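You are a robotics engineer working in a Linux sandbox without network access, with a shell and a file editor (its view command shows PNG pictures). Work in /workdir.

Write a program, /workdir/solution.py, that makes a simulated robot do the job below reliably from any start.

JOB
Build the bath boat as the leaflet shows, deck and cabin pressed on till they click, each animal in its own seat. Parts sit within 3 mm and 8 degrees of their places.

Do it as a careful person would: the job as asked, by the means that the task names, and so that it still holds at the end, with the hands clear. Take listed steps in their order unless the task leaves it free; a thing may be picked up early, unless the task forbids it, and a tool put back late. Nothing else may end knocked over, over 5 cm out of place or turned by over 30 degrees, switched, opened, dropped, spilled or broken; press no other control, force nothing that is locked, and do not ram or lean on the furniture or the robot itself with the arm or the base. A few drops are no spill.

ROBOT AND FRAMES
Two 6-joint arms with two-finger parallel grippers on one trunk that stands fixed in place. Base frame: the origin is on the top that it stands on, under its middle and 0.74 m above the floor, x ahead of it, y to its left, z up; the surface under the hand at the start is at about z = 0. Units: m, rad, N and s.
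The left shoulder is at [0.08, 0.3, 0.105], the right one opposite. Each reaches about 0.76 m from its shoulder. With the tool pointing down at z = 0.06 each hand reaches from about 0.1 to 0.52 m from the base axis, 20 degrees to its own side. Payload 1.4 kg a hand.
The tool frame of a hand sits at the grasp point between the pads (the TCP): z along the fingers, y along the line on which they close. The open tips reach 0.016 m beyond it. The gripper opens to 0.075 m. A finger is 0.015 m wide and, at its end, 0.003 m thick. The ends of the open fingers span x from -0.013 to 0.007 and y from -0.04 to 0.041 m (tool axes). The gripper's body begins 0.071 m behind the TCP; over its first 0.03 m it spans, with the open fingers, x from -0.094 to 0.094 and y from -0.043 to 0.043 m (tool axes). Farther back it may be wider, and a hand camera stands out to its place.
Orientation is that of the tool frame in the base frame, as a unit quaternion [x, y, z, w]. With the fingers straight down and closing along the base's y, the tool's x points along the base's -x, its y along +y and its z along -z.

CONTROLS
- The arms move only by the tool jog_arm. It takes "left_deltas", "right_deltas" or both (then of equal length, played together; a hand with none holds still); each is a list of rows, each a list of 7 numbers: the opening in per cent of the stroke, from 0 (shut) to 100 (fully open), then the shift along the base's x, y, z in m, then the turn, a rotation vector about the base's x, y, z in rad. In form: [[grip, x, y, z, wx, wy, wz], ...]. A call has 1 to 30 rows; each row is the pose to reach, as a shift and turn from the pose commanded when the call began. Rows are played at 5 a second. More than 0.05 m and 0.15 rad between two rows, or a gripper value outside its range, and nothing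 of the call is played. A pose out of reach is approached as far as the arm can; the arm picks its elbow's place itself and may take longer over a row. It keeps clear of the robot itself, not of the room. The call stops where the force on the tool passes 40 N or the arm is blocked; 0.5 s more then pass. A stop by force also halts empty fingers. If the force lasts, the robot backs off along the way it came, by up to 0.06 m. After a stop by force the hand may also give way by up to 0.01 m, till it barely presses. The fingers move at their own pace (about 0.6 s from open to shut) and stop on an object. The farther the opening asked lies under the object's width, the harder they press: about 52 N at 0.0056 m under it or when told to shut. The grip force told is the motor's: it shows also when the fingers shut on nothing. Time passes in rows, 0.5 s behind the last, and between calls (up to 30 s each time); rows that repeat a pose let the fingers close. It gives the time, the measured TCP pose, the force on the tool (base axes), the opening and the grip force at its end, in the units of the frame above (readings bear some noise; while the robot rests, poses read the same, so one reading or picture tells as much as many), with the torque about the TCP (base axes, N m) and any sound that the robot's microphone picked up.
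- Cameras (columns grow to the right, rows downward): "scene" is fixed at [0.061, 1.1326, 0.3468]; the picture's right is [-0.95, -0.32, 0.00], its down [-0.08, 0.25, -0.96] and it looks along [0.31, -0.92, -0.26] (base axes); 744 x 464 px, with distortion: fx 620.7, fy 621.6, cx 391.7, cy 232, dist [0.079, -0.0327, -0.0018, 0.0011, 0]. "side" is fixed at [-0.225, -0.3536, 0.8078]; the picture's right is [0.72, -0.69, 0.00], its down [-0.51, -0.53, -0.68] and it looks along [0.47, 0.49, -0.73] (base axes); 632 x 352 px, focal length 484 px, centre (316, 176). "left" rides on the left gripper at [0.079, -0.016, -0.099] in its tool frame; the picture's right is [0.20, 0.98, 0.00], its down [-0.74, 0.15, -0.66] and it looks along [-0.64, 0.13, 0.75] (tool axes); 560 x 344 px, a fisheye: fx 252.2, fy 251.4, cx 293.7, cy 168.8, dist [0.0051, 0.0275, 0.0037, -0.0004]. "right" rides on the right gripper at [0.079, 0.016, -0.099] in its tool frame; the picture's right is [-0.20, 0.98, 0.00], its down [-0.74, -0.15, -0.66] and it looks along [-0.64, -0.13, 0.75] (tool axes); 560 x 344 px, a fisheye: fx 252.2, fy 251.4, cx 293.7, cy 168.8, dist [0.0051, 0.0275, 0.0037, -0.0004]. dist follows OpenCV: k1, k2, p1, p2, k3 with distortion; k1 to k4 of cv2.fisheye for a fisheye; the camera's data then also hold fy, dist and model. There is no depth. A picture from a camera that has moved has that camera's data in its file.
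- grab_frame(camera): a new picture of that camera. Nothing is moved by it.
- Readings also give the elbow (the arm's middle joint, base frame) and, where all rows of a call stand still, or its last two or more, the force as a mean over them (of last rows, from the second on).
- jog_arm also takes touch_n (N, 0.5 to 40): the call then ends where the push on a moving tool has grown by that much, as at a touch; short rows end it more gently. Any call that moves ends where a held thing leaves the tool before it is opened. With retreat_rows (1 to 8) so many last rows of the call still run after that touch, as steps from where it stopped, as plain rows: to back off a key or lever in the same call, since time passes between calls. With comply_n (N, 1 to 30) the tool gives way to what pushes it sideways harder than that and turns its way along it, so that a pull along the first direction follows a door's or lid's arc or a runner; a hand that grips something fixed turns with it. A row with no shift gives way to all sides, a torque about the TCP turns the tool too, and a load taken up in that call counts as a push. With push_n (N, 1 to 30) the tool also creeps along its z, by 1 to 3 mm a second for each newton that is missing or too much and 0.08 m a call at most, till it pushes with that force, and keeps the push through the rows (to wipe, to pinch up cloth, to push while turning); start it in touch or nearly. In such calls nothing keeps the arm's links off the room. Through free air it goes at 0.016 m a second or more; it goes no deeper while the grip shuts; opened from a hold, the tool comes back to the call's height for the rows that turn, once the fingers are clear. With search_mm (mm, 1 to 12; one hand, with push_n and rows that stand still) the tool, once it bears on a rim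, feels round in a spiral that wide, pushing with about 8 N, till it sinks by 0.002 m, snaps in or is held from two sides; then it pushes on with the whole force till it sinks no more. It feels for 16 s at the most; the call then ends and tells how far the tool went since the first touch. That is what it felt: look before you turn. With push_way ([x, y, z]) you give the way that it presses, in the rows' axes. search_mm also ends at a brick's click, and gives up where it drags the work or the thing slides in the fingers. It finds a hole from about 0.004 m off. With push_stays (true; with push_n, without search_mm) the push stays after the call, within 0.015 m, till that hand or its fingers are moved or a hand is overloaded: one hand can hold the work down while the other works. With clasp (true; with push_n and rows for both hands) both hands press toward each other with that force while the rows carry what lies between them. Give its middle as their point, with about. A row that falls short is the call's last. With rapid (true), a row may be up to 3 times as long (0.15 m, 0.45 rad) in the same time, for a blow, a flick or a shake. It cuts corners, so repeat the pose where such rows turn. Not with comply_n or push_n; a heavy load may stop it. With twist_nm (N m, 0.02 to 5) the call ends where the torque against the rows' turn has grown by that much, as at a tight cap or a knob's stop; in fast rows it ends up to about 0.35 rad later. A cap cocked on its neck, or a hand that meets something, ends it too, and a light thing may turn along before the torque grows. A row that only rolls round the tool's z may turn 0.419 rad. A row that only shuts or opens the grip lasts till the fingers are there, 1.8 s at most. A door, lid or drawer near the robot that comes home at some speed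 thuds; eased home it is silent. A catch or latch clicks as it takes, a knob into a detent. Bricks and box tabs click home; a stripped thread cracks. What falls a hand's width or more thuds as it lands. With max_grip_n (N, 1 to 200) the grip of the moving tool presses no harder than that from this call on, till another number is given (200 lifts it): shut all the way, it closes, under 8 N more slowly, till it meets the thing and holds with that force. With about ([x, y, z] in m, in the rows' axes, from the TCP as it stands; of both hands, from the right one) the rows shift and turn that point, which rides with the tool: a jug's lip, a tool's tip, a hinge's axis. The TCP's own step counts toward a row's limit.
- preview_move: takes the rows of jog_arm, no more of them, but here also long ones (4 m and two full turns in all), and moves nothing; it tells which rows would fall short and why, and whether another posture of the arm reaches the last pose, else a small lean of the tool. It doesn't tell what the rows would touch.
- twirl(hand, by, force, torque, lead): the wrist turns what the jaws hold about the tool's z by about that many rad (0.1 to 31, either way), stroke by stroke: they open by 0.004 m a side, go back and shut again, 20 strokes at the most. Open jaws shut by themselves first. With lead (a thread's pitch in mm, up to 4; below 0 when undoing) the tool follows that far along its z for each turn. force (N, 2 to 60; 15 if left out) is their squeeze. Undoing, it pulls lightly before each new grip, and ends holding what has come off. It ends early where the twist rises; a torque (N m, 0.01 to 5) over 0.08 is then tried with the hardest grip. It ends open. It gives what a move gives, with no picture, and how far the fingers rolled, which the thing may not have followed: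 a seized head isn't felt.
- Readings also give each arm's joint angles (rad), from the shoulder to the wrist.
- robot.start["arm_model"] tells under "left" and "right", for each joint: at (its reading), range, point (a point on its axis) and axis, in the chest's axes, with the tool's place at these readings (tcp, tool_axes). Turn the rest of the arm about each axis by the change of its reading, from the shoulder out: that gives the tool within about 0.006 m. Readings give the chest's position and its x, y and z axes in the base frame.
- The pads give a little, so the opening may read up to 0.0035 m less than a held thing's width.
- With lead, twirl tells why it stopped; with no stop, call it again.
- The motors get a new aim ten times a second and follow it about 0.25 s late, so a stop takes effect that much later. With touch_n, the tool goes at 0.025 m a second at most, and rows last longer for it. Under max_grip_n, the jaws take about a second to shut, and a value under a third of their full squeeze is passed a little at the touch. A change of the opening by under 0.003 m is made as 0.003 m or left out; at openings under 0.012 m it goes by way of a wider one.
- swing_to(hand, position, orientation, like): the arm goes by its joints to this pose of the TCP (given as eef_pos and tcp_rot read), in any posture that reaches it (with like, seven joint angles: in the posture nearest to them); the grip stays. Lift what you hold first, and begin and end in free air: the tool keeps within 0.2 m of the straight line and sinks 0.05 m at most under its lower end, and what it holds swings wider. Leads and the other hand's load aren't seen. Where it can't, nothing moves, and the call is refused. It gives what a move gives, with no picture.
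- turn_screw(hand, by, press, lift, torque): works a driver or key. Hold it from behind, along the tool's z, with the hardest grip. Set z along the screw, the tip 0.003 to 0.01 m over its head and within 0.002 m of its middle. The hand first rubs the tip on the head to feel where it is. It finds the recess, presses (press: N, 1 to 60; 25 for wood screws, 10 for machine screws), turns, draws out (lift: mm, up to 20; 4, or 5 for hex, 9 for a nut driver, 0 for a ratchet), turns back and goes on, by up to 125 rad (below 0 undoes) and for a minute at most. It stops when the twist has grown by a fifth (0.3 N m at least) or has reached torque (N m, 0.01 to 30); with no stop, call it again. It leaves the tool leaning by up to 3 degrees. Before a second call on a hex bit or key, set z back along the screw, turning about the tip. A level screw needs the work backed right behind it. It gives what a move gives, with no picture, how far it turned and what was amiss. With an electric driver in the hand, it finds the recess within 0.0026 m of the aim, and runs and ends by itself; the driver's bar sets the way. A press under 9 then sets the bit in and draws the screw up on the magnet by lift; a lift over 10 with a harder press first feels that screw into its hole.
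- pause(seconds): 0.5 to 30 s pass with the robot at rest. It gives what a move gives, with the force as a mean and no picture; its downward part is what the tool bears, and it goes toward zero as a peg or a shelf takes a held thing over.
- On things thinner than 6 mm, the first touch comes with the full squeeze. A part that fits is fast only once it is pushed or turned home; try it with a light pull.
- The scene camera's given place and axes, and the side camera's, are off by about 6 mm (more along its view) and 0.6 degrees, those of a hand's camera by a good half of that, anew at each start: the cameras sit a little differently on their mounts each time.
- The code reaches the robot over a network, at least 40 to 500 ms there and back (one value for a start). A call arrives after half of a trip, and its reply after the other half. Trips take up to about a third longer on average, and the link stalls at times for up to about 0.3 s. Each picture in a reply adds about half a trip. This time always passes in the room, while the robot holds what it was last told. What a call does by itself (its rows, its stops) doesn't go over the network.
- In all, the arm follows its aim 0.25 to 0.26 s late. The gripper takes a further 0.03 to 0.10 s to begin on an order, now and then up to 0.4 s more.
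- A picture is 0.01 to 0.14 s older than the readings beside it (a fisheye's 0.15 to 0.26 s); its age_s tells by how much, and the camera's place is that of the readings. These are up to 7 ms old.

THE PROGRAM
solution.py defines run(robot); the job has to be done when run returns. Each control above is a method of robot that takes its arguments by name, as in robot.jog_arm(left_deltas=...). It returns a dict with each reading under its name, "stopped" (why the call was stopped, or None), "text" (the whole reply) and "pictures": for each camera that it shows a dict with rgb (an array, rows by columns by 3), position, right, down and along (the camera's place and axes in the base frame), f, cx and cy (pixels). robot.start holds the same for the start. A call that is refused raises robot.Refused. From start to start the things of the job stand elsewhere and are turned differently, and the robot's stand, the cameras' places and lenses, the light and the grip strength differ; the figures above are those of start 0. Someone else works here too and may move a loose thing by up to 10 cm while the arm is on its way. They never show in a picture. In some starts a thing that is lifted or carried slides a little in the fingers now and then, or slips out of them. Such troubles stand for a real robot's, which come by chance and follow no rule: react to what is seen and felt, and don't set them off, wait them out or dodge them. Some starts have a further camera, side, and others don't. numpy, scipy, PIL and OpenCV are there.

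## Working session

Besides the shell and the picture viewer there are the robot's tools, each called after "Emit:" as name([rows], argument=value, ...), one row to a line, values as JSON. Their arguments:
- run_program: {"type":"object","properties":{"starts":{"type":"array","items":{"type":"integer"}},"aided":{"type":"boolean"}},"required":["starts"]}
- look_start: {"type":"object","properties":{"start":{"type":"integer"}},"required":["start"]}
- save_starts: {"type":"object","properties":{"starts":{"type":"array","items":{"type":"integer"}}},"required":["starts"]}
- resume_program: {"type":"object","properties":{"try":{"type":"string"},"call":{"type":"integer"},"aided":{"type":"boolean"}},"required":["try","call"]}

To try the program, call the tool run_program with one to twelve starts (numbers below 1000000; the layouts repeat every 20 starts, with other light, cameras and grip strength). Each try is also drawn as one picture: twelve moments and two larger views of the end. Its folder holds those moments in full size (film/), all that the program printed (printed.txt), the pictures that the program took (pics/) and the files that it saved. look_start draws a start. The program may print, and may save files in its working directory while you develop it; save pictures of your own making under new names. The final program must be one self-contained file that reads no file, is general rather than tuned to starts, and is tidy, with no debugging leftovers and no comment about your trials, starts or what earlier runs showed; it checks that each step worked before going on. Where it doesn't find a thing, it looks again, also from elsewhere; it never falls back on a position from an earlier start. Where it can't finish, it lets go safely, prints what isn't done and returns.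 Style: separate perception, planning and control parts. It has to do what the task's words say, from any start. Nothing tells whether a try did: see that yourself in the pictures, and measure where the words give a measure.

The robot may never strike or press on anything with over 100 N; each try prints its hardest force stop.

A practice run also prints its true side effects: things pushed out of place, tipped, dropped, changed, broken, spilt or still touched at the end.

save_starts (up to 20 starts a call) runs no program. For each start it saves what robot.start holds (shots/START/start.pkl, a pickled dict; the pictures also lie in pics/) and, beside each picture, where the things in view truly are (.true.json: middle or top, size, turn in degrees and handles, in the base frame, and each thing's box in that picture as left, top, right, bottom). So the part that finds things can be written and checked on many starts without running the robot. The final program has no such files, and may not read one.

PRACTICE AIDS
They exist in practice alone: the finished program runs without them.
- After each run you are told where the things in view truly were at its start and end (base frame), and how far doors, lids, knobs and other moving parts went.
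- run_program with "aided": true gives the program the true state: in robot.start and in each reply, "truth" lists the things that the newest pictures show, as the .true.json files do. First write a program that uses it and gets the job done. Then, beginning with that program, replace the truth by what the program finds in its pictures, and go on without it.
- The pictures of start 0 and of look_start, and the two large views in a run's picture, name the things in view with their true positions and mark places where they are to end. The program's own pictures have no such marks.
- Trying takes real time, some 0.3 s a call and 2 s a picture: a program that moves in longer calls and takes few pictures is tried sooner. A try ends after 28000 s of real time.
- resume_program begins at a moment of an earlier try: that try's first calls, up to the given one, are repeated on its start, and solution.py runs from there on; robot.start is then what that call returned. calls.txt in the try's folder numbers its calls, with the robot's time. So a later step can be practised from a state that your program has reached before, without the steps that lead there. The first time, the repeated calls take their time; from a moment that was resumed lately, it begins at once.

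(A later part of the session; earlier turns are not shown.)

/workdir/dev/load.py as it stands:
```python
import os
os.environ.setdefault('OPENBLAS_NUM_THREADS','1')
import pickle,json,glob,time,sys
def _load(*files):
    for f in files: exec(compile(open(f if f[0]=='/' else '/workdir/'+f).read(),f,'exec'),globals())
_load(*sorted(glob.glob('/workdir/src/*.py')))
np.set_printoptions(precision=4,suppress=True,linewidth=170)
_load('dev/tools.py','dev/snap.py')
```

```bash
cd /workdir; wc -l src/*; cat src/44_hops.py
```

```text
    13 src/00_header.py
   116 src/10_maths.py
   261 src/20_mesh.py
   115 src/22_shapes.py
   109 src/24_robot.py
    39 src/26_job.py
    28 src/28_palette.py
   199 src/30_view.py
   159 src/32_belief.py
   191 src/34_fit.py
   150 src/35_detect.py
   415 src/36_world.py
   160 src/40_room.py
   107 src/42_grasps.py
   291 src/44_hops.py
    89 src/46_scout.py
   153 src/50_driver.py
   250 src/52_skills.py
   131 src/60_job.py
  2976 total
# ======================================================================================
# Planning: how a part gets to its seat
# ======================================================================================

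LIFT = 0.012  # how far a part is raised from the table, or stays above its entry, in transit
STANDOFF = 0.012  # how far from a part the fingertips wait
HOP_COST = 2.0


def seat_of(world, part):
    return world.parts[part.design.base].frame @ shift(*np.array(part.design.seat) * MM)


def seat_error(world, part):
    """The step from a part's seat to the part, in the seat's axes, its symmetry allowed for."""
    local, turns = invert(seat_of(world, part)) @ part.frame, part.design.turns
    yaw = wrap(heading(local) * turns) / turns if turns else 0
    return difference(local, pose(rot_z(heading(local) - yaw)))


def sits_well(world, part):
    """Whether a part is at its seat, as far as it can be told."""
    error = seat_error(world, part)
    doubt = np.diag(world.belief.doubt(part.jacobian_against(part.parent)))
    return (norm(error[:3]) < 2.2 * MM + math.sqrt(doubt[:3].max()) / 2
            and norm(error[3:]) < 5 * DEG + math.sqrt(doubt[3:].max()))


def raised(frames, height):
    return shift(z=height) @ frames


def backed(tools, distance):
    return pose(tools[..., :3, :3], tools[..., :3, 3] - tools[..., :3, 2] * np.asarray(distance)[..., None])


def strain(joints):
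    """How awkward postures are; infinite for those that are out of bounds."""
    room = np.minimum(joints - SAFE_LOW, SAFE_HIGH - joints)
    cost = np.sum(np.maximum(1 - room / [0.3, 0.3, 0.35, 0.1, 0.4, 0.3], 0) ** 2, -1)
    cost += 0.05 * joints[..., 5] ** 2 + 0.3 * (joints[..., 4] - np.pi / 2) ** 2
    return np.where(np.all(room > 0, -1), cost, np.inf)


class Station:
    """A place where a part is picked up or put down, and what each grasp would cost there.

    It may also be a stack of places at which the part lies in the same way.
    """

    def __init__(self, world, part, frame, lift=LIFT, slack=PICK_SLACK, care=1.0):
        self.world, self.part, self.frame = world, part, frame
        self.lift, self.slack, self.care = lift, slack, care
        self.grasps = grasps_of(part.design)
        self.usable = self.grasps.clear_table(frame.reshape(-1, 4, 4)[0])
        self.gone, self.added = [part], []  # things to think away, and bodies to think there

    def postures(self, arm, chosen):
        """The joints at the grasp, at the lift and at the standoff."""
        tools = self.frame[..., None, :, :] @ self.grasps.tools[chosen]
        standoffs = self.grasps.depths[chosen] + 2 * STANDOFF
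        return arm.joints_for(np.array([tools, raised(tools, self.lift), backed(tools, standoffs)]))

    def reach_costs(self, arm, chosen):
        upward = (self.frame[..., None, 2:3, :3] @ self.grasps.tools[chosen, :3, 2:3])[..., 0, 0]
        costs = strain(self.postures(arm, chosen)).max(0) + 2.5 * self.care * (1 + upward)
        return np.where(self.usable[chosen], costs, np.inf)

    def costs(self, arm, chosen=None):
        """The cost of every grasp, or of the chosen ones, with all that stands around."""
        costs = np.full(len(self.grasps.tools), np.inf)
        chosen = np.flatnonzero(self.usable) if chosen is None else chosen
        costs[chosen] = self.reach_costs(arm, chosen)
        for width in np.unique(self.grasps.widths[np.isfinite(costs)]):
            same = np.flatnonzero(np.isfinite(costs) & (self.grasps.widths == width))
            shut, wide = (self._room(arm, min(width + slack, STROKE)) for slack in (-1 * MM, self.slack))
            grasp, lift, standoff = self.postures(arm, same)
            gaps = np.ones(len(same))
            for room, postures in ((wide, grasp), (shut, grasp), (wide, standoff), (shut, lift)):
                left = gaps > TIGHT
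                gaps[left] = np.minimum(gaps[left], room.clearance(postures[left]))
            costs[same] += np.where(gaps > TIGHT, 3 * np.maximum(1 - gaps / AMPLE, 0) ** 2, np.inf)
        return costs

    def least_cost(self):
        return min(np.min(self.costs(arm) + self.grasps.costs) for arm in self.world.arms.values())

    def _room(self, arm, width):
        room = Room(self.world, arm, width, without=[*self.gone, *self.world.arms.values()])
        room.bodies += self.added
        return room


def seat_station(world, part):
    station = Station(world, part, seat_of(world, part), part.design.entry * MM + 2 * LIFT, RELEASE_SLACK,
                      care=6.0 if part.design.clicks else 2.0)
    station.usable &= [station.grasps.pinch_of(k).seats for k in range(len(station.usable))]
    return station


@dataclasses.dataclass
class Hop:
    """One pick and place. The two grasps differ by a turn of the part that changes nothing."""

    part: Thing
    arm: ArmModel
    pick: int
    place: int
    site: np.ndarray  # where the part is put on the table, or None for its seat
    cost: float


def cheapest(hops):
    return min((hop for hop in hops if hop is not None and np.isfinite(hop.cost)), key=lambda hop: hop.cost, default=None)


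def best_hop(part, arm, pick_costs, place_costs, site=None):
    grasps = grasps_of(part.design)
    totals = pick_costs + grasps.shared(place_costs) + grasps.costs
    pick = np.argmin(totals)
    place = np.argmin(np.where(grasps.families == grasps.families[pick], place_costs, np.inf))
    return Hop(part, arm, pick, place, site, totals[pick])


def free_sites(world, part, rest, spacing=0.025):
    """Poses on the table, lying as in `rest`, that leave room around a part, and how cramped each is."""
    x, y = np.meshgrid(np.arange(-0.1, 0.7, spacing), np.arange(-0.7, 0.7, spacing))
    spots = np.c_[x.ravel(), y.ravel(), np.zeros(x.size)]
    spots = spots[world.table.surely_inside(spots, world.things) > 0.01]
    turns = np.arange(0, 360 // (part.design.turns or 360) if rest[2, 2] > 0.97 else 360, 15) * DEG
    sites = pose(rot_z(turns), spots[:, None]).reshape(-1, 4, 4) @ rest
    probes = load_probes(part.mesh)[:, :3]
    outline = probes[np.unique((carry(rest, probes)[:, :2] / 0.016).round() + 0.0, axis=0, return_index=True)[1]]
    points = carry(sites, outline)[..., :2]
    gaps = world.table.surely_inside(points, world.things).min(1) + 0.055
    room = np.full(len(sites), 0.07)
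    bodies = [(thing.mesh, thing.frame, thing.root.name in ("hull", "leaflet"))
              for thing in world.things if thing.root is not part]
    bodies += [(LINKS[0], arm.links[0], False) for arm in world.arms.values()] + [(POST, np.eye(4), True)]
    for tall in (False, True):
        taken = np.concatenate([carry(frame, load_probes(mesh)[:, :3]) for mesh, frame, kind in bodies if kind == tall])
        left = gaps > 0.022
        apart = cKDTree(taken[taken[:, 2] < 0.15, :2]).query(points[left], distance_upper_bound=0.12)[0].min(1)
        gaps[left], room[left] = np.minimum(gaps[left], apart), np.minimum(room[left], apart / (1 + 0.6 * tall))
    return sites[gaps > 0.022], 3 * (1 - room[gaps > 0.022] / 0.07) ** 2


def kindred(grasps, costs, most=30):
    """The grasps of the families that cost least, and of a sample of the others."""
    order = np.argsort(costs + grasps.costs)[:np.isfinite(costs).sum()]
    families = list(dict.fromkeys(grasps.families[order]))
    families = families[:most // 2] + families[most // 2::max(2 * len(families) // most, 1)]
    return np.flatnonzero(np.isin(grasps.families, families))


def pick_costs(world, part):
    """For each arm, what each grasp costs as the part stands; in a hand, only its grasp counts."""
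    if not part.held:
        return {arm: Station(world, part, part.frame).costs(arm) + part.dislike for arm in world.arms.values()}
    gaps = grasps_of(part.design).gaps_from(invert(part.local))
    return {arm: np.where((gaps == gaps.min()) & (arm is part.parent), 0, np.inf) for arm in world.arms.values()}


def plan_hop(world, part):
    """The next hop on the cheapest way to a part's seat, straight or by way of the table."""
    grasps, arms = grasps_of(part.design), world.arms.values()
    picks = pick_costs(world, part)
    seats = {arm: seat_station(world, part).costs(arm) + part.dislike for arm in arms}
    straight = cheapest(best_hop(part, arm, picks[arm], seats[arm]) for arm in arms)
    picking, seating = (min(np.min(costs[arm] + grasps.costs) for arm in arms) for costs in (picks, seats))
    if straight and straight.cost <= picking + seating + HOP_COST or picking + seating == np.inf:
        return straight
    roundabout = np.where(grasps.clear_table(np.eye(4)), seating + 3 * HOP_COST, np.inf)
    onward = {arm: np.minimum(seats[arm], roundabout) for arm in arms}
    rests = [np.eye(4)] + [part.rest] * (part.rest[2, 2] < 0.97)
    return cheapest([straight] + [hop_to_table(world, part, rest, picks, onward) for rest in rests])


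def hop_to_table(world, part, rest, picks, onward):
    """The best hop to a site, given what each arm's grasps cost before it and after it."""
    sites, crowding = free_sites(world, part, rest)
    if len(sites) == 0:
        return None
    stations = Station(world, part, sites)
    grasps, barred = stations.grasps, stations.grasps.shared(np.where(stations.usable, 0, np.inf))
    ends = [{arm: (costs, kindred(grasps, costs + barred)) for arm, costs in end.items()} for end in (picks, onward)]
    hopes, best = HOP_COST + crowding + sum(hopes_at(stations, end) for end in ends), None
    for _ in range(30):
        k = np.argmin(hopes)
        if hopes[k] >= (best.cost - 0.3 if best else np.inf):
            break
        station = Station(world, part, sites[k])
        there, further = (cheapest(best_hop(part, arm, costs, station.costs(arm, chosen), sites[k])
                                   for arm, (costs, chosen) in end.items()) for end in ends)
        if there and further:
            there.cost += further.cost + HOP_COST + crowding[k]
            best = cheapest([best, there])
        hopes += np.exp(-norm(difference(sites, sites[k]) * [30, 30, 30, 2, 2, 2]))
        hopes[k] = np.inf
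    return best


def hopes_at(stations, end):
    """For a stack of sites, the least that a hop between each and one end can cost."""
    grasps, hopes = stations.grasps, np.full(len(stations.frame), np.inf)
    for arm, (costs, chosen) in end.items():
        for family in np.unique(grasps.families[chosen]):
            members = np.flatnonzero(grasps.families == family)
            usable = members[stations.usable[members]]
            here = stations.reach_costs(arm, usable).min(1, initial=np.inf)
            hopes = np.minimum(hopes, here + np.min(costs[members] + grasps.costs[members]))
    return hopes


def plan_clearing(world, part):
    """A hop that takes a part to where there is room for it."""
    anyhow = dict.fromkeys(world.arms.values(), np.zeros(len(grasps_of(part.design).tools)))
    return hop_to_table(world, part, part.rest, pick_costs(world, part), anyhow)


def boxed_in(world, part):
    """Whether the growing boat will make a loose part much harder to pick up than it is now."""
    hull, earlier = world.parts["hull"], STEPS[1:STEPS.index(part.design)]
    if hull.mesh.distance(carry(invert(hull.frame), part.frame[:3, 3])) > 0.1:
        return False
    later = Station(world, part, part.frame)
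    later.gone += [world.parts[design.name] for design in earlier]
    later.added += [(design.mesh, hull.frame @ nominal_frame(design), 0) for design in earlier]
    return later.least_cost() > Station(world, part, part.frame).least_cost() + HOP_COST


def hindrances(world, part):
    """The loose parts near a part or its seat, the nearest first."""
    places = np.array([part.frame[:3, 3], seat_of(world, part)[:3, 3]])
    gaps = {other: other.mesh.distance(carry(invert(other.frame), places)).min()
            for other in world.parts.values() if other.loose and other.design.base and other is not part}
    return sorted((other for other in gaps if gaps[other] < 0.1), key=gaps.get)


def nominal_frame(design):
    """Where a part belongs, in the hull's frame."""
    if design.base is None:
        return np.eye(4)
    base = next(other for other in STEPS if other.name == design.base)
    return nominal_frame(base) @ shift(*np.array(design.seat) * MM)


def build_costs(world, berths):
    """Roughly what it would cost to build the boat, for each of a stack of hull poses."""
    total = np.zeros(len(berths))
    towers = [(POST, np.eye(4))] + [(SHOULDER_SPACE, arm.links[0]) for arm in world.arms.values()]
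    towers += [(LEAFLET.mesh, world.leaflet.frame)] * world.leaflet.found
    for part in world.parts.values():
        if part.loose and part.design.base:
            grasps, seats = grasps_of(part.design), berths @ nominal_frame(part.design)
            pinch, lean, depth, way = grasps.kinds.T
            plain = np.flatnonzero((grasps.costs < 0.45) & np.isin(lean, (-30, 0, 30)) & (way % 45 == 0)
                                   & (depth == [grasps.pinches[int(k)].depths[0] for k in pinch]))
            picks = {arm: np.full(len(grasps.costs), np.inf) for arm in world.arms.values()}
            for arm, costs in picks.items():
                costs[plain] = Station(world, part, part.frame).reach_costs(arm, plain)
            station = Station(world, part, seats, care=6.0 if part.design.clicks else 2.0)
            straight = hopes_at(station, {arm: (costs, plain) for arm, costs in picks.items()})
            seating = hopes_at(station, {arm: (np.zeros(len(costs)), plain) for arm, costs in picks.items()})
            picking = min(3, *(costs.min() for costs in picks.values()))
            total += np.minimum(np.minimum(straight, picking + HOP_COST + seating), 15)
            apart = world.parts["hull"].mesh.distance(carry(invert(berths), part.frame[None, :3, 3]))[:, 0]
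            total += HOP_COST * np.clip(2 - (apart - part.mesh.radius / 2) / 0.03, 0, 1)
            for mesh, frame in towers:
                total += 40 * (0.14 - gaps_to(mesh, frame, seats[:, None, :3, 3] + 0.06 * UP, 0, 0.14))
    return total


def plan_berth(world, hull):
    """A hop that takes the hull to where the boat is clearly easier to build, or None."""
    grasps, picks = grasps_of(hull.design), pick_costs(world, hull)
    sites, crowding = free_sites(world, hull, np.eye(4))
    if len(sites) == 0:
        return None
    end = {arm: (costs, kindred(grasps, costs)) for arm, costs in picks.items()}
    moving = hopes_at(Station(world, hull, sites), end) + crowding
    fair = RANDOM.permutation(np.flatnonzero(np.isfinite(moving)))[:900]
    totals = build_costs(world, np.r_[hull.frame[None], sites[fair]])
    staying, totals = np.inf if hull.held else totals[0], totals[1:] + moving[fair]
    note("berth", round(staying, 1), len(fair), np.sort(totals)[:3].round(1))
    for k in fair[np.argsort(totals)[:min(20, np.sum(totals < staying - 2 * HOP_COST))]]:
        station = Station(world, hull, sites[k])
        hop = cheapest(best_hop(hull, arm, costs, station.costs(arm, chosen), sites[k]) for arm, (costs, chosen) in end.items())
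        if hop:
            return hop
    return None
```

```bash
cd /workdir; cat src/60_job.py; cat dev/t22.py; cat dev/t28.py
```

```text
# ======================================================================================
# The job
# ======================================================================================


class Builder:
    """Goes through the leaflet's steps, and takes up again whatever goes wrong."""

    PATIENCE = 12  # how many setbacks one step may have

    def __init__(self, robot):
        self.worker = Worker(robot)
        self.world, self.driver = self.worker.world, self.worker.driver
        self.hull = self.world.parts["hull"]
        self.done, self.cleared = set(), set()
        self.setbacks = dict.fromkeys(self.world.parts.values(), 0)
        self.hop = None

    @property
    def undone(self):
        return [part for part in self.world.parts.values() if part not in self.done]

    def build(self):
        while self.undone and self.setbacks[self.undone[0]] < self.PATIENCE:
            part, self.hop = self.undone[0], None
            try:
                self._advance(part)
            except Setback as setback:
                print(f"At the {part.name}: {setback}.")
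                self.setbacks[part] += setback.gravity
                self._recover()
        for arm in self.world.arms.values():
            self.worker.fold(arm, self.world.other(arm).links)

    def _advance(self, part):
        """Make one hop that serves a step."""
        if part is self.hull:
            self.worker.survey(self.world.parts.values())
        self._find([self.hull, part])
        self.hop = hop = self._choose(part)
        note("==", part.name, hop and hop.part.name, hop and hop_text(self.world, hop.part, hop))
        if hop is None and part is self.hull and not part.held:
            return self.done.add(part)
        if hop is None:
            self.worker.examine([part])
            raise Setback("no grasp is in reach", 3)
        if not hop.part.held:
            self.worker.pick(hop)
        if hop.site is None:
            Seating(self.worker, hop).carry_out()
            return self._verify(part, hop.arm)
        self.worker.put_down(hop)
        self.setbacks[part] += 0.5
        if part is self.hull:
            self.done.add(part)
        elif hop.part is not part:
            self.cleared.add(hop.part)

    def _choose(self, part):
        """The hop for a step: with its own part, or with one that is, or will be, in the way."""
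        world = self.world
        if part is self.hull:
            return plan_berth(world, part)
        others = [other for other in self.undone if other is not part]
        for other in others:
            if other.held:
                return plan_clearing(world, other)
        if part.held:
            return plan_hop(world, part)
        movable = [other for other in others if other.loose and other not in self.cleared]
        hops = itertools.chain((plan_clearing(world, other) for other in movable if boxed_in(world, other)),
                               (plan_hop(world, part) for _ in [0]),
                               (plan_clearing(world, other) for other in hindrances(world, part) if other in movable))
        return next(filter(None, hops), None)

    def _find(self, parts):
        for _ in range(2):
            self.worker.survey(parts)
            lost = [part for part in parts if not part.found]
            if not lost:
                return
            for part in lost:
                part.may_lie = True
            self.worker.scout.renew()
        raise Setback(f"the {lost[0].name} isn't to be seen", 6)

    def _verify(self, part, arm):
        """See that a part that has been let go sits as it should."""
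        seen = part in self.worker.look(arm).fits
        note("seated", seen, show6(seat_error(self.world, part)))
        for _ in range(3):
            if seen and sits_well(self.world, part):
                axes = lever(seat_of(self.world, part)[:3, :3].T, np.zeros(3))[:5]
                part.constrain(part.parent, axes, -seat_error(self.world, part)[:5], [0.7 * MM] * 3 + [0.7 * DEG] * 2)
                return self.done.add(part)
            part.loosen(spread(1.5, 3))
            look = self.worker.examine([part])
            seen = look is not None and part in look.fits
            note("seated", seen, show6(seat_error(self.world, part)))
        part.hand_to(None, 0)
        if not seen:
            part.lose()
            self.worker.scout.renew(part.frame[:3, 3])
        raise Setback(f"the {part.name} doesn't sit right")

    def _recover(self):
        """Bring the hands into the open, with what they still hold."""
        if self.hop is not None:
            grasps = grasps_of(self.hop.part.design)
            self.hop.part.dislike += 0.4 * np.exp(-grasps.gaps_from(grasps.tools[self.hop.pick]) / 0.4)
        for arm in self.world.arms.values():
            try:
                self.driver.relax(arm)
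            except Setback:
                pass
            if arm.held and arm.width < arm.grip - 3 * MM:
                arm.held.lose()
                arm.held = None
                self.worker.scout.renew(arm.frame[:3, 3])
            try:
                self.worker.withdraw(arm)
            except Setback:
                pass
        if self.hull.touched:
            self.hull.lay(2, 2)


def run(robot):
    builder = Builder(robot)
    builder.build()
    print("Not done: " + ", ".join(part.name for part in builder.undone) if builder.undone else "The boat is built.")
from load import *
import load;load.note=lambda *a:0
def sim(w,start=0):
    b=Builder.__new__(Builder);b.world=w;b.hull=w.parts['hull'];b.done=set(list(w.parts.values())[:start]);b.cleared=set();out=[]
    for p in list(w.parts.values())[start:]:
        o=[]
        for k in range(6 if p.found else 0):
            t=time.time();h=b._choose(p);t=time.time()-t
            o.append(('-' if p is b.hull else 'NONE') if h is None else '%s%s%.0f/%.1f'%('' if h.part is p else '['+h.part.name+']',h.arm.side[0],grasps_of(h.part.design).widths[h.pick]/MM,h.cost)+('(%.0fs)'%t)*(t>8))
            if h is None or h.site is None: break
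            h.part.put(None,h.site,lying(1,1))
            if h.part is not p: b.cleared.add(h.part)
            if p is b.hull: break
        if p is not b.hull: p.put(w.parts[p.design.base],shift(*np.array(p.design.seat)*MM),lying(1,1));p.found=True
        b.done.add(p);out.append(p.name.split()[-1][:3]+':'+'>'.join(o))
    return ' '.join(out)
if __name__=='__main__':
  for i in map(int,sys.argv[1:]): print(i,sim(true_world(i)),flush=True)
from load import *
import load;load.note=lambda *a:0
def why(w,p):
    for what,st in (('pick',Station(w,p,p.frame)),('seat',seat_station(w,p))):
        for arm in w.arms.values():
            g=st.grasps;al=np.arange(len(g.tools));rc=st.reach_costs(arm,al);c=st.costs(arm);s=''
            if np.isfinite(rc).any() and not np.isfinite(c).any():
                for t in w.things:
                    if t is p or t.seated: continue
                    t.found=False;k=np.isfinite(st.costs(arm)).sum();t.found=True
                    if k: s+=' %s:%d'%(t.name,k)
                wall=w.table.wall;w.table.wall=None;s+=' wall:%d'%np.isfinite(st.costs(arm)).sum();w.table.wall=wall
            print('     ',what,arm.side[0],'r%.2f'%norm(st.frame[:2,3]-arm.foot[:2,3]),'reach',np.isfinite(rc).sum(),'free',np.isfinite(c).sum(),s)
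for i in map(int,sys.argv[1:]):
    w=true_world(i);h=w.parts['hull'];hop=plan_berth(w,h)
    if hop: h.put(None,hop.site,lying(1,1))
    for d in STEPS[1:]:
        p=w.parts[d.name]
        if not p.found: print(i,d.name,'not in truth')
        elif plan_hop(w,p) is None: print(i,d.name,p.frame[:2,3].round(2),round(heading(p.frame)/DEG));why(w,p)
        p.put(w.parts[d.base],shift(*np.array(d.seat)*MM),lying(1,1));p.found=True
```

```bash
cd /workdir/dev; sed -i 's/\[part.rest\] \* (part.rest\[2, 2\] < 0.97)/[part.rest] * bool(part.rest[2, 2] < 0.97)/' ../src/44_hops.py; (timeout 560 python3 t22.py 1 9 6 0 2 3 4 5 7 8 > a.out 2>&1 & timeout 560 python3 t22.py 11 12 10 18 13 14 15 16 17 19 > b.out 2>&1; wait); cat a.out b.out
```

```text
1 hul:r24/0.2(13s) bal:r17/1.5 whe:l42/0.2 dec:l39/0.0 hoo:r52/0.3 cab:r48/0.2 roo:r68/1.1 fun:r18/0.3 fun:NONE mas:l7/0.7 lif:r32/0.1 lio:r24/1.2 gir:r24/2.5>r24/0.4 fox:r24/1.8
9 hul:r50/1.0 bal:l17/5.0 whe:r12/5.8>l42/0.7 dec:r31/6.4>r52/0.5 hoo:r52/0.3 cab:r48/0.3 roo:l10/4.6 fun:r18/0.1 fun:r18/0.5 mas:r7/2.3 lif:r32/1.7 lio:l24/3.6 gir:r24/4.5>r24/2.2 fox:r24/2.5
6 hul:l24/0.1 bal:l17/1.0 whe:l42/1.5 dec:l31/5.9>l52/0.7 hoo:l52/0.4 cab:l48/0.1 roo:l68/1.4 fun:l18/1.3 fun:l18/1.0 mas:l7/0.7 lif:l32/0.2 lio:l24/0.2 gir:r24/3.0>l24/0.6 fox:r24/4.3>l24/0.3
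0 hul:l24/0.2 bal:l17/0.8 whe:l42/0.2 dec:l39/1.9 hoo:r52/0.3 cab:r48/0.3 roo:l54/0.8 fun:l18/0.1 fun:l18/0.1 mas:l7/2.1 lif:l32/0.1 lio:l24/0.2 gir:l24/0.6 fox:l24/2.4
2 hul:l24/0.1 bal:r17/2.3 whe:l42/1.2 dec:l52/5.4>l52/1.0 hoo:r52/0.3 cab:r48/0.3 roo:l54/1.2 fun:l18/0.9 fun:r18/0.1 mas:l7/1.4 lif:l32/0.1 lio:r24/0.5 gir:l24/1.4 fox:l24/2.5
3 hul:- bal:l17/0.3 whe:l42/0.1 dec:l52/4.6 hoo:l52/0.3 cab:l48/0.1 roo:l54/0.9 fun:l18/0.1 fun:l18/1.0 mas:l7/1.3 lif:l32/0.6 lio:r24/2.5>l24/0.3 gir:l24/1.0 fox:l24/2.5
4 hul:l24/0.1 bal:l17/0.3 whe:l12/4.6>l42/0.1 dec:l52/5.6>l39/1.3 hoo:l52/0.2 cab:l48/0.1 roo:l54/0.8 fun:l18/0.5 fun:l18/0.1 mas:l7/0.8 lif:l32/0.1 lio:r24/2.5>l24/0.3 gir:l24/1.1 fox:l24/1.3
5 hul:l50/0.4 bal:l17/0.5 whe:l42/0.0 dec:l52/1.6 hoo:l52/1.4 cab:l48/0.1 roo:l54/0.9 fun:l18/0.1 fun:l18/0.1 mas:r18/2.7>l7/0.7 lif:l32/0.1 lio:l24/1.3 gir:l24/1.3 fox:r24/3.5>l24/1.2
7 hul:l24/0.2 bal:l17/0.4 whe:l42/0.0 dec:l52/2.9 hoo:l52/0.7 cab:r48/2.5>l48/0.0 roo:l54/1.2 fun:l18/0.3 fun:l18/0.1 mas:l7/1.0 lif:l32/0.1 lio:l24/0.4 gir:l24/2.0 fox:r24/3.1>l24/0.6
8 hul:- bal:l17/0.4 whe:l42/0.1 dec:l39/1.1 hoo:l52/0.3 cab:l60/1.9 roo:l10/4.5 fun:l18/0.1 fun:l18/0.5 mas:l7/0.8 lif:l32/0.1 lio:r24/2.5>l24/0.3 gir:l24/0.5 fox:l24/1.9
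11 hul:l24/0.0(15s) bal:l43/0.6 whe:l42/2.7 dec:l52/1.6 hoo:NONE cab:l48/0.0 roo:l68/1.2 fun:l18/1.9 fun:l18/0.1 mas:r7/5.3>l7/0.5 lif:l32/0.3 lio:l24/1.2 gir:r24/2.4>l24/0.3 fox:r24/2.6>l24/0.5
12 hul:- bal:l17/0.3 whe:l42/0.3 dec:l52/4.6>l52/0.7 hoo:r52/2.9>l52/0.7 cab:l48/1.2 roo:l68/2.5 fun:l18/0.5 fun:l18/0.5 mas:l7/1.4 lif:l32/0.1 lio:r24/3.0 gir:l24/2.5 fox:l24/3.4>l24/1.3
10 hul:r50/0.4 bal:r17/0.8 whe:r42/0.1 dec:r52/0.7 hoo:r52/0.8 cab:r48/0.1 roo:r68/1.4 fun:r18/0.1 fun:r18/0.1 mas:r7/1.2 lif:r32/0.1 lio:r24/0.3 gir:r24/1.7 fox:r24/2.7
18 hul:l24/0.1 bal:l17/0.3 whe:l42/0.1 dec:l39/0.1 hoo:r52/2.5>l52/0.3 cab:r48/2.3>l48/0.1 roo:l54/0.8 fun:l18/0.1 fun:l18/0.1 mas:l7/0.8 lif:l32/0.1 lio:l24/1.6 gir:r24/2.4>l24/0.3 fox:l24/2.0
13 hul:l24/0.1 bal:l17/0.3 whe:l42/0.1 dec:l39/0.9 hoo:l52/1.4 cab:l48/0.0 roo:l54/0.8 fun:l18/0.1 fun:l18/0.1 mas:l7/0.6 lif:l32/0.1 lio:r24/2.6>l24/0.3 gir:l24/0.9 fox:l24/1.6
14 hul:l24/0.3 bal:l17/0.3 whe:l42/0.2 dec:l52/0.4 hoo:l52/0.2 cab:r48/2.3>l48/0.0 roo:l54/0.8 fun:l18/0.1 fun:r18/4.2>l18/0.1 mas:r18/2.7>l7/0.7 lif:l32/0.1 lio:l24/0.2 gir:l24/2.0 fox:l24/2.4
15 hul:l24/0.2 bal:r17/0.3 whe:l42/0.2 dec:l39/2.2 hoo:r52/0.3 cab:r48/0.3 roo:l54/0.9 fun:l18/0.2 fun:l18/0.1 mas:r7/0.7 lif:l32/0.1 lio:l24/0.7 gir:l24/1.3 fox:l24/2.9
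16 hul:l24/0.1 bal:l17/0.3 whe:l42/0.2 dec:l39/4.5 hoo:l52/1.6 cab:l48/0.4 roo:l10/4.4 fun:l18/0.1 fun:r18/2.4>l18/0.1 mas:r18/2.9>l7/0.7 lif:l32/0.6 lio:l24/0.3 gir:l24/0.7 fox:l24/2.3>l24/0.3
17 hul:l24/0.3 bal:r17/0.8 whe:l42/0.6 dec:l31/4.7>l39/0.1 hoo:l52/0.3 cab:r48/0.1 roo:l54/1.2 fun:r18/0.1 fun:r18/0.1 mas:l7/0.5 lif:l32/0.3 lio:l24/1.9 gir:r24/0.4 fox:r24/1.8
19 hul:l24/0.1 bal:r17/0.3 whe:l42/0.2 dec:l39/0.3 hoo:r52/0.2 cab:r48/0.1 roo:l68/1.0 fun:l18/0.3 fun:r18/0.5 mas:l7/1.4 lif:l32/0.6 lio:r24/1.2 gir:r24/2.5 fox:r24/2.4
```

```bash
cd /workdir; cat src/50_driver.py src/52_skills.py
```

```text
# ======================================================================================
# Control: the motors
# ======================================================================================


class Setback(Exception):
    """Something didn't go as planned; the step is taken up again from what is then seen."""

    def __init__(self, reason, gravity=1):
        super().__init__(reason)
        self.gravity = gravity


class Driver:
    """Moves the arms through joint readings, commanding each joint ahead by its friction."""

    LAG = np.array([7, 17, 13, 10, 13, 10]) / 1000
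    STIFFNESS = np.array([80, 80, 80, 10, 10, 10])  # N m / rad
    RUN_UP = np.array([9, 20, 18, 18, 12, 9]) / 1000  # how far a joint must run to stop as expected

    def __init__(self, robot, world):
        self.robot, self.world = robot, world
        self.commands = {side: arm.joints for side, arm in world.arms.items()}
        self.grips = dict.fromkeys(SIDES, 100.0)
        self.ways = {side: np.zeros(6) for side in SIDES}  # the way in which each joint is driven
        self.runs = {side: np.ones(6) for side in SIDES}  # the same in the last approach
        self.practice = dict.fromkeys(SIDES, 0)  # how many approaches were made in this posture
        self.reply, self.heard = robot.start, ""

    def look(self, camera):
        return self.world.observe(camera, self.robot.grab_frame(camera=camera)["pictures"][camera])

    def push_on(self, arm):
        """The force with which a resting tool presses down."""
        return self.reply.get(arm.side + "_mean force", self.reply[arm.side + "_wrist_force"])[2]

    def send(self, arm, commands):
        """Play joint commands; a stop before their end is a setback."""
        if np.isnan(commands).any():
            raise Setback("a pose is out of reach")
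        rows = [self.commands[arm.side]]
        for command in commands:
            rows += list(self._steps(arm.sign, rows[-1], command))
        for begin in range(1, len(rows), 20):
            tools = ideal_tool(arm.sign, np.array(rows[begin - 1:begin + 20]))
            deltas = np.c_[np.full(len(tools) - 1, self.grips[arm.side]), difference(tools[1:], tools[0])]
            self.reply = self.robot.jog_arm(**{arm.side + "_deltas": deltas.tolist()})
            self.heard += str(self.reply.get("heard", ""))
            self.commands[arm.side] = rows[begin + len(deltas) - 1]
            joints, fell_short = World.joints_in(self.reply, arm.side), "out of reach" in self.reply["text"]
            if self.reply["stopped"]:
                self.commands[arm.side] = joints
            elif fell_short:
                self.commands[arm.side] = joints + np.clip(self.commands[arm.side] - joints, -self.LAG, self.LAG)
            self.world.read(self.reply, self.commands)
            if arm.held and arm.width < arm.grip - 3 * MM:
                raise Setback(f"the {arm.held.name} has slipped out")
            if self.reply["stopped"]:
                raise Setback(f"the {arm.side} arm was stopped")
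            if fell_short and np.abs(rows[begin + len(deltas) - 1] - self.commands[arm.side]).max() > 0.02:
                raise Setback(f"the {arm.side} arm fell short")

    @staticmethod
    def _steps(sign, start, end):
        for count in itertools.count(2):
            rows = np.linspace(start, end, count)
            tools = ideal_tool(sign, rows)
            steps = difference(tools[1:], tools[:-1])
            if norm(steps[:, :3]).max() < 0.042 and norm(steps[:, 3:]).max() < 0.125:
                return rows[1:]

    def follow(self, arm, rows):
        """Move through rows of readings."""
        ways, commands = self.ways[arm.side], []
        for step, row in zip(np.diff(rows, axis=0, prepend=arm.joints[None]), rows):
            ways[:] = np.where(np.abs(step) > 1e-4, np.sign(step), ways)
            commands.append(row + ways * self.LAG)
        self.send(arm, commands + commands[-1:])

    def travel(self, arm, goal, floor):
        """Go to a posture round all that is in the way. Tells whether there was a way."""
        room = Room.as_it_is(self.world, arm)
        for margin in (0.02, 0.012, 0.006) if np.isfinite(goal).all() else ():
            route = room.route(arm.joints, goal, floor * margin / 0.02, margin)
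            if route is not None:
                self.practice[arm.side] = 0
                self.follow(arm, np.concatenate([np.linspace(a, b, int(norm((b - a) * JOINT_PACE) / 0.04) + 2)[1:]
                                                 for a, b in zip(route, route[1:])]))
                return True
        return False

    @staticmethod
    def line(arm, start, end, shares, ways):
        """The readings that take the tool along a straight line."""
        step = difference(end, start)
        return np.array([arm.fine_joints_for(nudge(start, share * step), ways) for share in shares])

    def glide(self, arm, end):
        """Move the tool in a straight line from where it is."""
        count = int(norm(end[:3, 3] - arm.frame[:3, 3]) / 0.007) + 2
        shares = np.r_[0, 0.02, np.linspace(0, 1, count)[1:]]
        rows = self.line(arm, arm.frame, end, shares, arm.drive)
        self.follow(arm, (rows - np.outer(1 - shares, rows[0] - arm.joints))[1:])

    def approach(self, arm, start, end, straight=0.0, learn=True):
        """Ease from `start` to `end`, each joint running one way, and learn from where it stops.

        Joints that have little to do take a run-up, which is over `straight` before the end.
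        """
        side, length = arm.side, norm(end[:3, 3] - start[:3, 3])
        rates = (arm.joints_for(end) - arm.joints_for(start)) / length
        self.runs[side] = ways = np.where(np.abs(rates) > 0.15, np.sign(rates), self.runs[side])
        times = np.linspace(0, 1, int(length / 0.007) + 7)
        shares = times ** 2 * (3 - 2 * times)
        rows = self.line(arm, start, end, shares, ways)
        run_up = np.maximum(self.RUN_UP - ways * (rows[-1] - rows[0]), 0)
        rows -= np.outer(np.maximum(1 - shares / (1 - straight / length), 0), ways * run_up)
        rows = ways * np.minimum.accumulate((ways * rows)[::-1])[::-1]
        count = int(norm(start[:3, 3] - arm.frame[:3, 3]) / 0.008) + 1
        back = self.line(arm, arm.frame, start, np.arange(1, count) / count, -ways).reshape(-1, 6)
        self.ways[side] = ways.copy()
        lead = ways * self.LAG
        self.send(arm, [*(back - lead * (np.abs(rates) > 0.15)), rows[0] - lead, rows[0] - lead,
                        rows[0] + lead / 2, *(rows[1:] + lead), rows[-1] + lead])
        if learn:
            self.practice[side] += 1
            overrun = np.clip(arm.joints - rows[-1], -0.015, 0.015)
            note("overrun", (overrun * 1000).round(), ways, show6(joint_twists(arm.sign, arm.links) @ overrun))
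            self.commands[side] = self.commands[side] + overrun * max(1 / self.practice[side], 0.4)

    def carry_on(self, arm, start, end):
        """Go on along the line of the last approach, into touch or not."""
        ways = self.runs[arm.side]
        count = int(norm(end[:3, 3] - start[:3, 3]) / 0.002) + 2
        rows = self.line(arm, start, end, np.r_[np.linspace(0, 1, count)[1:], 1, 1], ways)
        self.send(arm, rows + ways * self.LAG)

    def press(self, arm, point, force):
        """Bear straight down through a point, commanding each joint ahead by its share of the load."""
        load = -force * UP
        torques = np.r_[load, np.cross(point - arm.links[6, :3, 3], load)] @ joint_twists(arm.sign, arm.links)
        lead = torques / self.STIFFNESS
        goal = arm.joints + lead + np.clip(lead, -self.LAG, self.LAG)
        self.send(arm, [*np.linspace(self.commands[arm.side], goal, 4)[1:], goal, goal])

    def relax(self, arm):
        """Stop pressing, and stay."""
        self.ways[arm.side] = np.zeros(6)
        self.send(arm, np.linspace(self.commands[arm.side], arm.joints, 3)[1:])

    def set_fingers(self, arm, width):
        self.grips[arm.side] = float(np.clip(100 * width / STROKE, 0, 100))
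        self.send(arm, [self.commands[arm.side]])
# ======================================================================================
# Control: looking, picking and placing
# ======================================================================================


class Worker:
    """The skills of the two hands, each checked by their cameras."""

    def __init__(self, robot):
        self.world = World(robot.start)
        self.driver, self.scout = Driver(robot, self.world), Scout(self.world)
        for name, picture in sorted(robot.start["pictures"].items(), key=lambda item: item[0] in SIDES):
            self.scout.take_in(self.world.observe(name, picture))

    def look(self, arm):
        look = self.driver.look(arm.side)
        self.scout.take_in(look)
        return look

    def sight(self, arm, thing, surely=False):
        """Look, and tell whether some of a thing is seen. That it is gone is a setback."""
        seen = any(other.root is thing.root for other in self.look(arm).fits)
        if not thing.root.found or surely and not seen:
            self.scout.renew(thing.frame[:3, 3])
            raise Setback(f"the {thing.name} isn't seen where it was")
        return seen

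    def visit(self, views):
        """Take a picture from the best of the views that can be got to."""
        for _, arm, joints in views[:6]:
            if self.driver.travel(arm, joints, SAFE_HEIGHT):
                return self.look(arm)
        return None

    def survey(self, wanted, most=30):
        """Look over the table until the wanted parts are found or nothing is left to see."""
        for _ in range(most):
            if all(part.found for part in wanted):
                return
            views = self.scout.next_views()
            if not views or views[0][0] < 4 or self.visit(views) is None:
                return

    def examine(self, parts):
        """Take a picture of some parts from a new side."""
        points = np.array([carry(part.frame, part.mesh.middle) for part in parts])
        return self.visit(self.scout.views_of(points, np.ones(len(points))))

    def fold(self, arm, other_links):
        """Put an arm out of the other one's way."""
        room = Room(self.world, arm, arm.width, without=self.world.things)
        room.avoid(other_links)
        if np.min(arm.sign * arm.links[3:, 1, 3]) < 0.2 or room.clearance(arm.joints[None])[0] < 0.02:
            for joints in waiting_postures(self.world, arm, other_links)[:40:5]:
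                if self.driver.travel(arm, joints, SAFE_HEIGHT):
                    return

    def reach(self, arm, tool, floor):
        goal = arm.joints_for(tool)
        if np.isnan(goal).any():
            raise Setback("a pose is out of reach")
        self.fold(self.world.other(arm), arm.links_at(goal))
        if not self.driver.travel(arm, goal, floor):
            raise Setback(f"the {arm.side} arm finds no way")

    def withdraw(self, arm):
        """Get some room: lift a load straight up, or draw empty fingers back."""
        way = UP if arm.held else -arm.frame[:3, 2]
        distance = Room.as_it_is(self.world, arm).way_out(arm.frame, way, LIFT)
        if distance > 0:
            self.driver.glide(arm, shift(*way * distance) @ arm.frame)

    def pick(self, hop):
        part, arm, driver, grasps = hop.part, hop.arm, self.driver, grasps_of(hop.part.design)
        depth, width, planned = grasps.depths[hop.pick], grasps.widths[hop.pick], part.frame

        def tool(back=0.0):
            return backed(part.frame @ grasps.tools[hop.pick], back)

        driver.set_fingers(arm, width + PICK_SLACK)
        self.reach(arm, tool(depth + 2 * STANDOFF), TALLEST_PART + 0.01)
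        self.sight(arm, part)
        for back in (depth + STANDOFF, 0, 0, 0):
            moved = difference(part.frame, planned)
            if norm(moved[:3]) > 0.02 or norm(moved[3:]) > 0.35:
                raise Setback(f"the {part.name} lies otherwise than planned for")
            driver.approach(arm, tool(max(back, depth) + STANDOFF), tool(back), max(depth + 3 * MM - back, 0))
            self.sight(arm, part, surely=back > 0)
            error = np.abs(difference(tool(), arm.frame).reshape(2, 3) @ arm.frame[:3, :3])
            note("pick error", show6(error.ravel()))
            if np.all(error < [(2 * MM, 2.5 * MM, 1.7 * MM), (3 * DEG,) * 3]):
                break
        if norm(error[0]) > 4 * MM:
            raise Setback(f"the fingers don't get to the {part.name}")
        driver.set_fingers(arm, 0)
        note("width", arm.width, width)
        if not -4.5 * MM < arm.width - width < 2 * MM:
            part.loosen(part.play(5, 10))
            driver.set_fingers(arm, width + PICK_SLACK)
            raise Setback(f"the fingers missed the {part.name}")
        self.world.table.known = np.r_[self.world.table.known, part.footprint]
        self._take_hold(arm, part, grasps.pinch_of(hop.pick), grasps.tools[hop.pick])
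        self.withdraw(arm)
        self.look(arm)
        note("in hand", show6(difference(invert(part.local), grasps.tools[hop.pick])))

    @staticmethod
    def _take_hold(arm, part, pinch, grasp):
        """Let a part ride on a hand whose pads have centred it and squared its faces."""
        point, closing = carry(part.frame, np.array(pinch.at) * MM), arm.frame[:3, 1]
        about_point = lever(arm.frame[:3, :3], part.frame[:3, 3] - point)
        part.loosen(about_point @ spread((0.4, 3, 0.3), (1.5, 0.7, 3)) @ about_point.T)
        part.lay_as = part.rest
        part.hand_to(arm, 0)
        part.touched, arm.held, arm.grip = False, part, arm.width
        skew = np.cross(part.frame[:3, :3] @ grasp[:3, 1], closing)
        axes = [unit(np.cross(part.frame[:3, 2], closing))] + [part.frame[:3, 2]] * (pinch.ways != ANY_WAY)
        part.constrain(arm, np.array([np.r_[closing, np.cross(point - part.frame[:3, 3], closing)]]
                                     + [np.r_[0, 0, 0, axis] for axis in axes]),
                       np.r_[closing @ (arm.frame[:3, 3] - point), np.array(axes) @ skew],
                       [0.3 * MM] + [1.2 * DEG] * len(axes))

    def let_go(self, arm, parent):
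        """Open as widely as there is room, and draw back."""
        part, arm.held = arm.held, None
        part.hand_to(parent, spread((0.6, 0.6, 1.2), 1.5))
        for slack in (PICK_SLACK, 0.008, RELEASE_SLACK):
            width = np.clip(arm.grip + slack + 1 * MM, 0.013, STROKE)
            if Room(self.world, arm, width, without=[part]).clearance(arm.joints[None])[0] > 2.5 * MM:
                break
        self.driver.set_fingers(arm, width)
        self.withdraw(arm)

    def put_down(self, hop):
        part, arm, driver, grasps = hop.part, hop.arm, self.driver, grasps_of(hop.part.design)
        site = hop.site @ grasps.tools[hop.place] @ invert(grasps.tools[hop.pick])

        def tool(height):
            return raised(site, height) @ invert(part.local)

        self.reach(arm, tool(2 * LIFT), 0)
        self.look(arm)
        driver.approach(arm, tool(2 * LIFT), tool(LIFT))
        driver.approach(arm, tool(LIFT), tool(0), learn=False)
        for height in np.array([-2.5, -5, -7.5, -10]) * MM:
            driver.carry_on(arm, tool(height + 2.5 * MM), tool(height))
            note("put", show6(difference(part.frame, site)), driver.push_on(arm))
            if part.frame[2, 3] - site[2, 3] > height + 1.5 * MM:
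                break
        else:
            raise Setback(f"nothing bears the {part.name}")
        self.let_go(arm, None)
        if part.upright:
            part.lay(1, 2)
        else:
            part.loosen(spread(2, 4))
        self.sight(arm, part)


class Seating:
    """Gets a held part into its seat: lines it up by sight, and tries again where it meets a rim."""

    TRIES = 10

    def __init__(self, worker, hop):
        part = hop.part
        self.worker, self.world, self.driver = worker, worker.world, worker.driver
        self.part, self.arm, self.entry = part, hop.arm, part.design.entry * MM
        self.base = self.world.parts[part.design.base]
        self.boat, tools = self.base.root, grasps_of(part.design).tools
        self.turn = tools[hop.place] @ invert(tools[hop.pick])
        self.aside = np.zeros(2)  # a deliberate offset, to feel for the way in
        self.clear = self.entry + max(Room.as_it_is(self.world, self.arm).way_out(self.tool(self.entry), UP, 6 * MM), 6 * MM)

    def tool(self, height):
        """The tool pose at which the part is that high over its seat."""
        return seat_of(self.world, self.part) @ shift(*self.aside, height) @ self.turn @ invert(self.part.local)

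    def offset(self):
        return difference(invert(seat_of(self.world, self.part)) @ self.part.frame, shift(*self.aside) @ self.turn)

    def carry_out(self):
        worker, arm, planned = self.worker, self.arm, self.boat.frame
        self._find_boat()
        if norm(difference(self.boat.frame, planned) * [1, 1, 1, 0.1, 0.1, 0.1]) > 0.02:
            raise Setback("the boat has moved")
        self.driver.approach(arm, self.tool(self.clear + LIFT), self.tool(self.clear))
        for attempt in range(self.TRIES):
            self.aside = max(attempt - 2, 0) ** 0.5 * 0.6 * MM * rot_z(2.4 * attempt)[:2, 0]
            self._line_up()
            if self._enter() and self._go_home():
                return self._leave()
            worker.withdraw(arm)
            self.boat.lay(0.5, 0.5)
            if attempt % 4 == 1:
                worker.examine([self.part])
        raise Setback(f"the {self.part.name} doesn't go in")

    def _find_boat(self):
        """Come over the seat with the boat seen anew, from the side if the load hides it."""
        over = self.tool(self.clear + LIFT)
        self.worker.reach(self.arm, over, 0)
        if self.worker.sight(self.arm, self.boat):
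            return
        for side in BOTH:
            joints = self.arm.joints_for(shift(*self.boat.frame[:3, :3] @ (0, 0.05 * side, 0.02)) @ over)
            if self.driver.travel(self.arm, joints, 0) and self.worker.sight(self.arm, self.boat):
                return self.worker.reach(self.arm, self.tool(self.clear + LIFT), 0)
        self.worker.sight(self.arm, self.boat, surely=True)

    def _approach(self, height, learn):
        self.driver.approach(self.arm, self.tool(self.clear + LIFT), self.tool(height), self.clear - height, learn)

    def _line_up(self):
        self.worker.sight(self.arm, self.boat)
        for _ in range(4):
            self._approach(self.entry + 3 * MM, learn=True)
            self.worker.sight(self.arm, self.boat)
            note("hover", show6(self.offset() - np.eye(6)[2] * self.entry), show6(np.sqrt(np.diag(self.world.belief.doubt(self.part.jacobian_against(self.base))))))
            if norm(self.offset()[:2]) < 0.9 * MM and norm(self.offset()[3:]) < 1.2 * DEG:
                return

    def _enter(self):
        """Lower the part a little way in, and tell whether it went."""
        self.boat.touched, self.driver.heard = True, ""
        self._approach(self.entry - 1 * MM, learn=False)
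        self.driver.carry_on(self.arm, self.tool(self.entry - 1 * MM), self.tool(self.entry - 5 * MM))
        self.worker.sight(self.arm, self.boat)
        note("enter", show6(self.offset() - np.eye(6)[2] * self.entry), self.driver.push_on(self.arm))
        sunk = self.entry - self.offset()[2]
        return sunk > (1.3 if self.entry < 6 * MM else 2.2) * MM and norm(self.offset()[:2]) < 4 * MM

    def _go_home(self):
        """Lower the part to its seat; press one that has a catch until it is heard to click."""
        self.driver.carry_on(self.arm, self.tool(self.entry - 5 * MM), self.tool(-2 * MM))
        note("home", show6(self.offset()), self.driver.push_on(self.arm), self.driver.heard)
        if not self.part.design.clicks:
            return True
        for force in (8, 13, 18, 23, 28, 32):
            self.driver.press(self.arm, carry(self.arm.frame, (0, 0, FINGER_TIP - 2 * MM)), force)
            note("press", force, show6(self.offset()), self.driver.reply[self.arm.side + "_mean force"], self.driver.reply[self.arm.side + "_wrist_torque"], self.driver.heard)
            if any(sound in self.driver.heard for sound in ("snap", "click")):
                return True
        self.driver.relax(self.arm)
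        return False

    def _leave(self):
        self.driver.relax(self.arm)
        self.worker.let_go(self.arm, self.base)
        self.boat.lay(0.7, 0.5)
```

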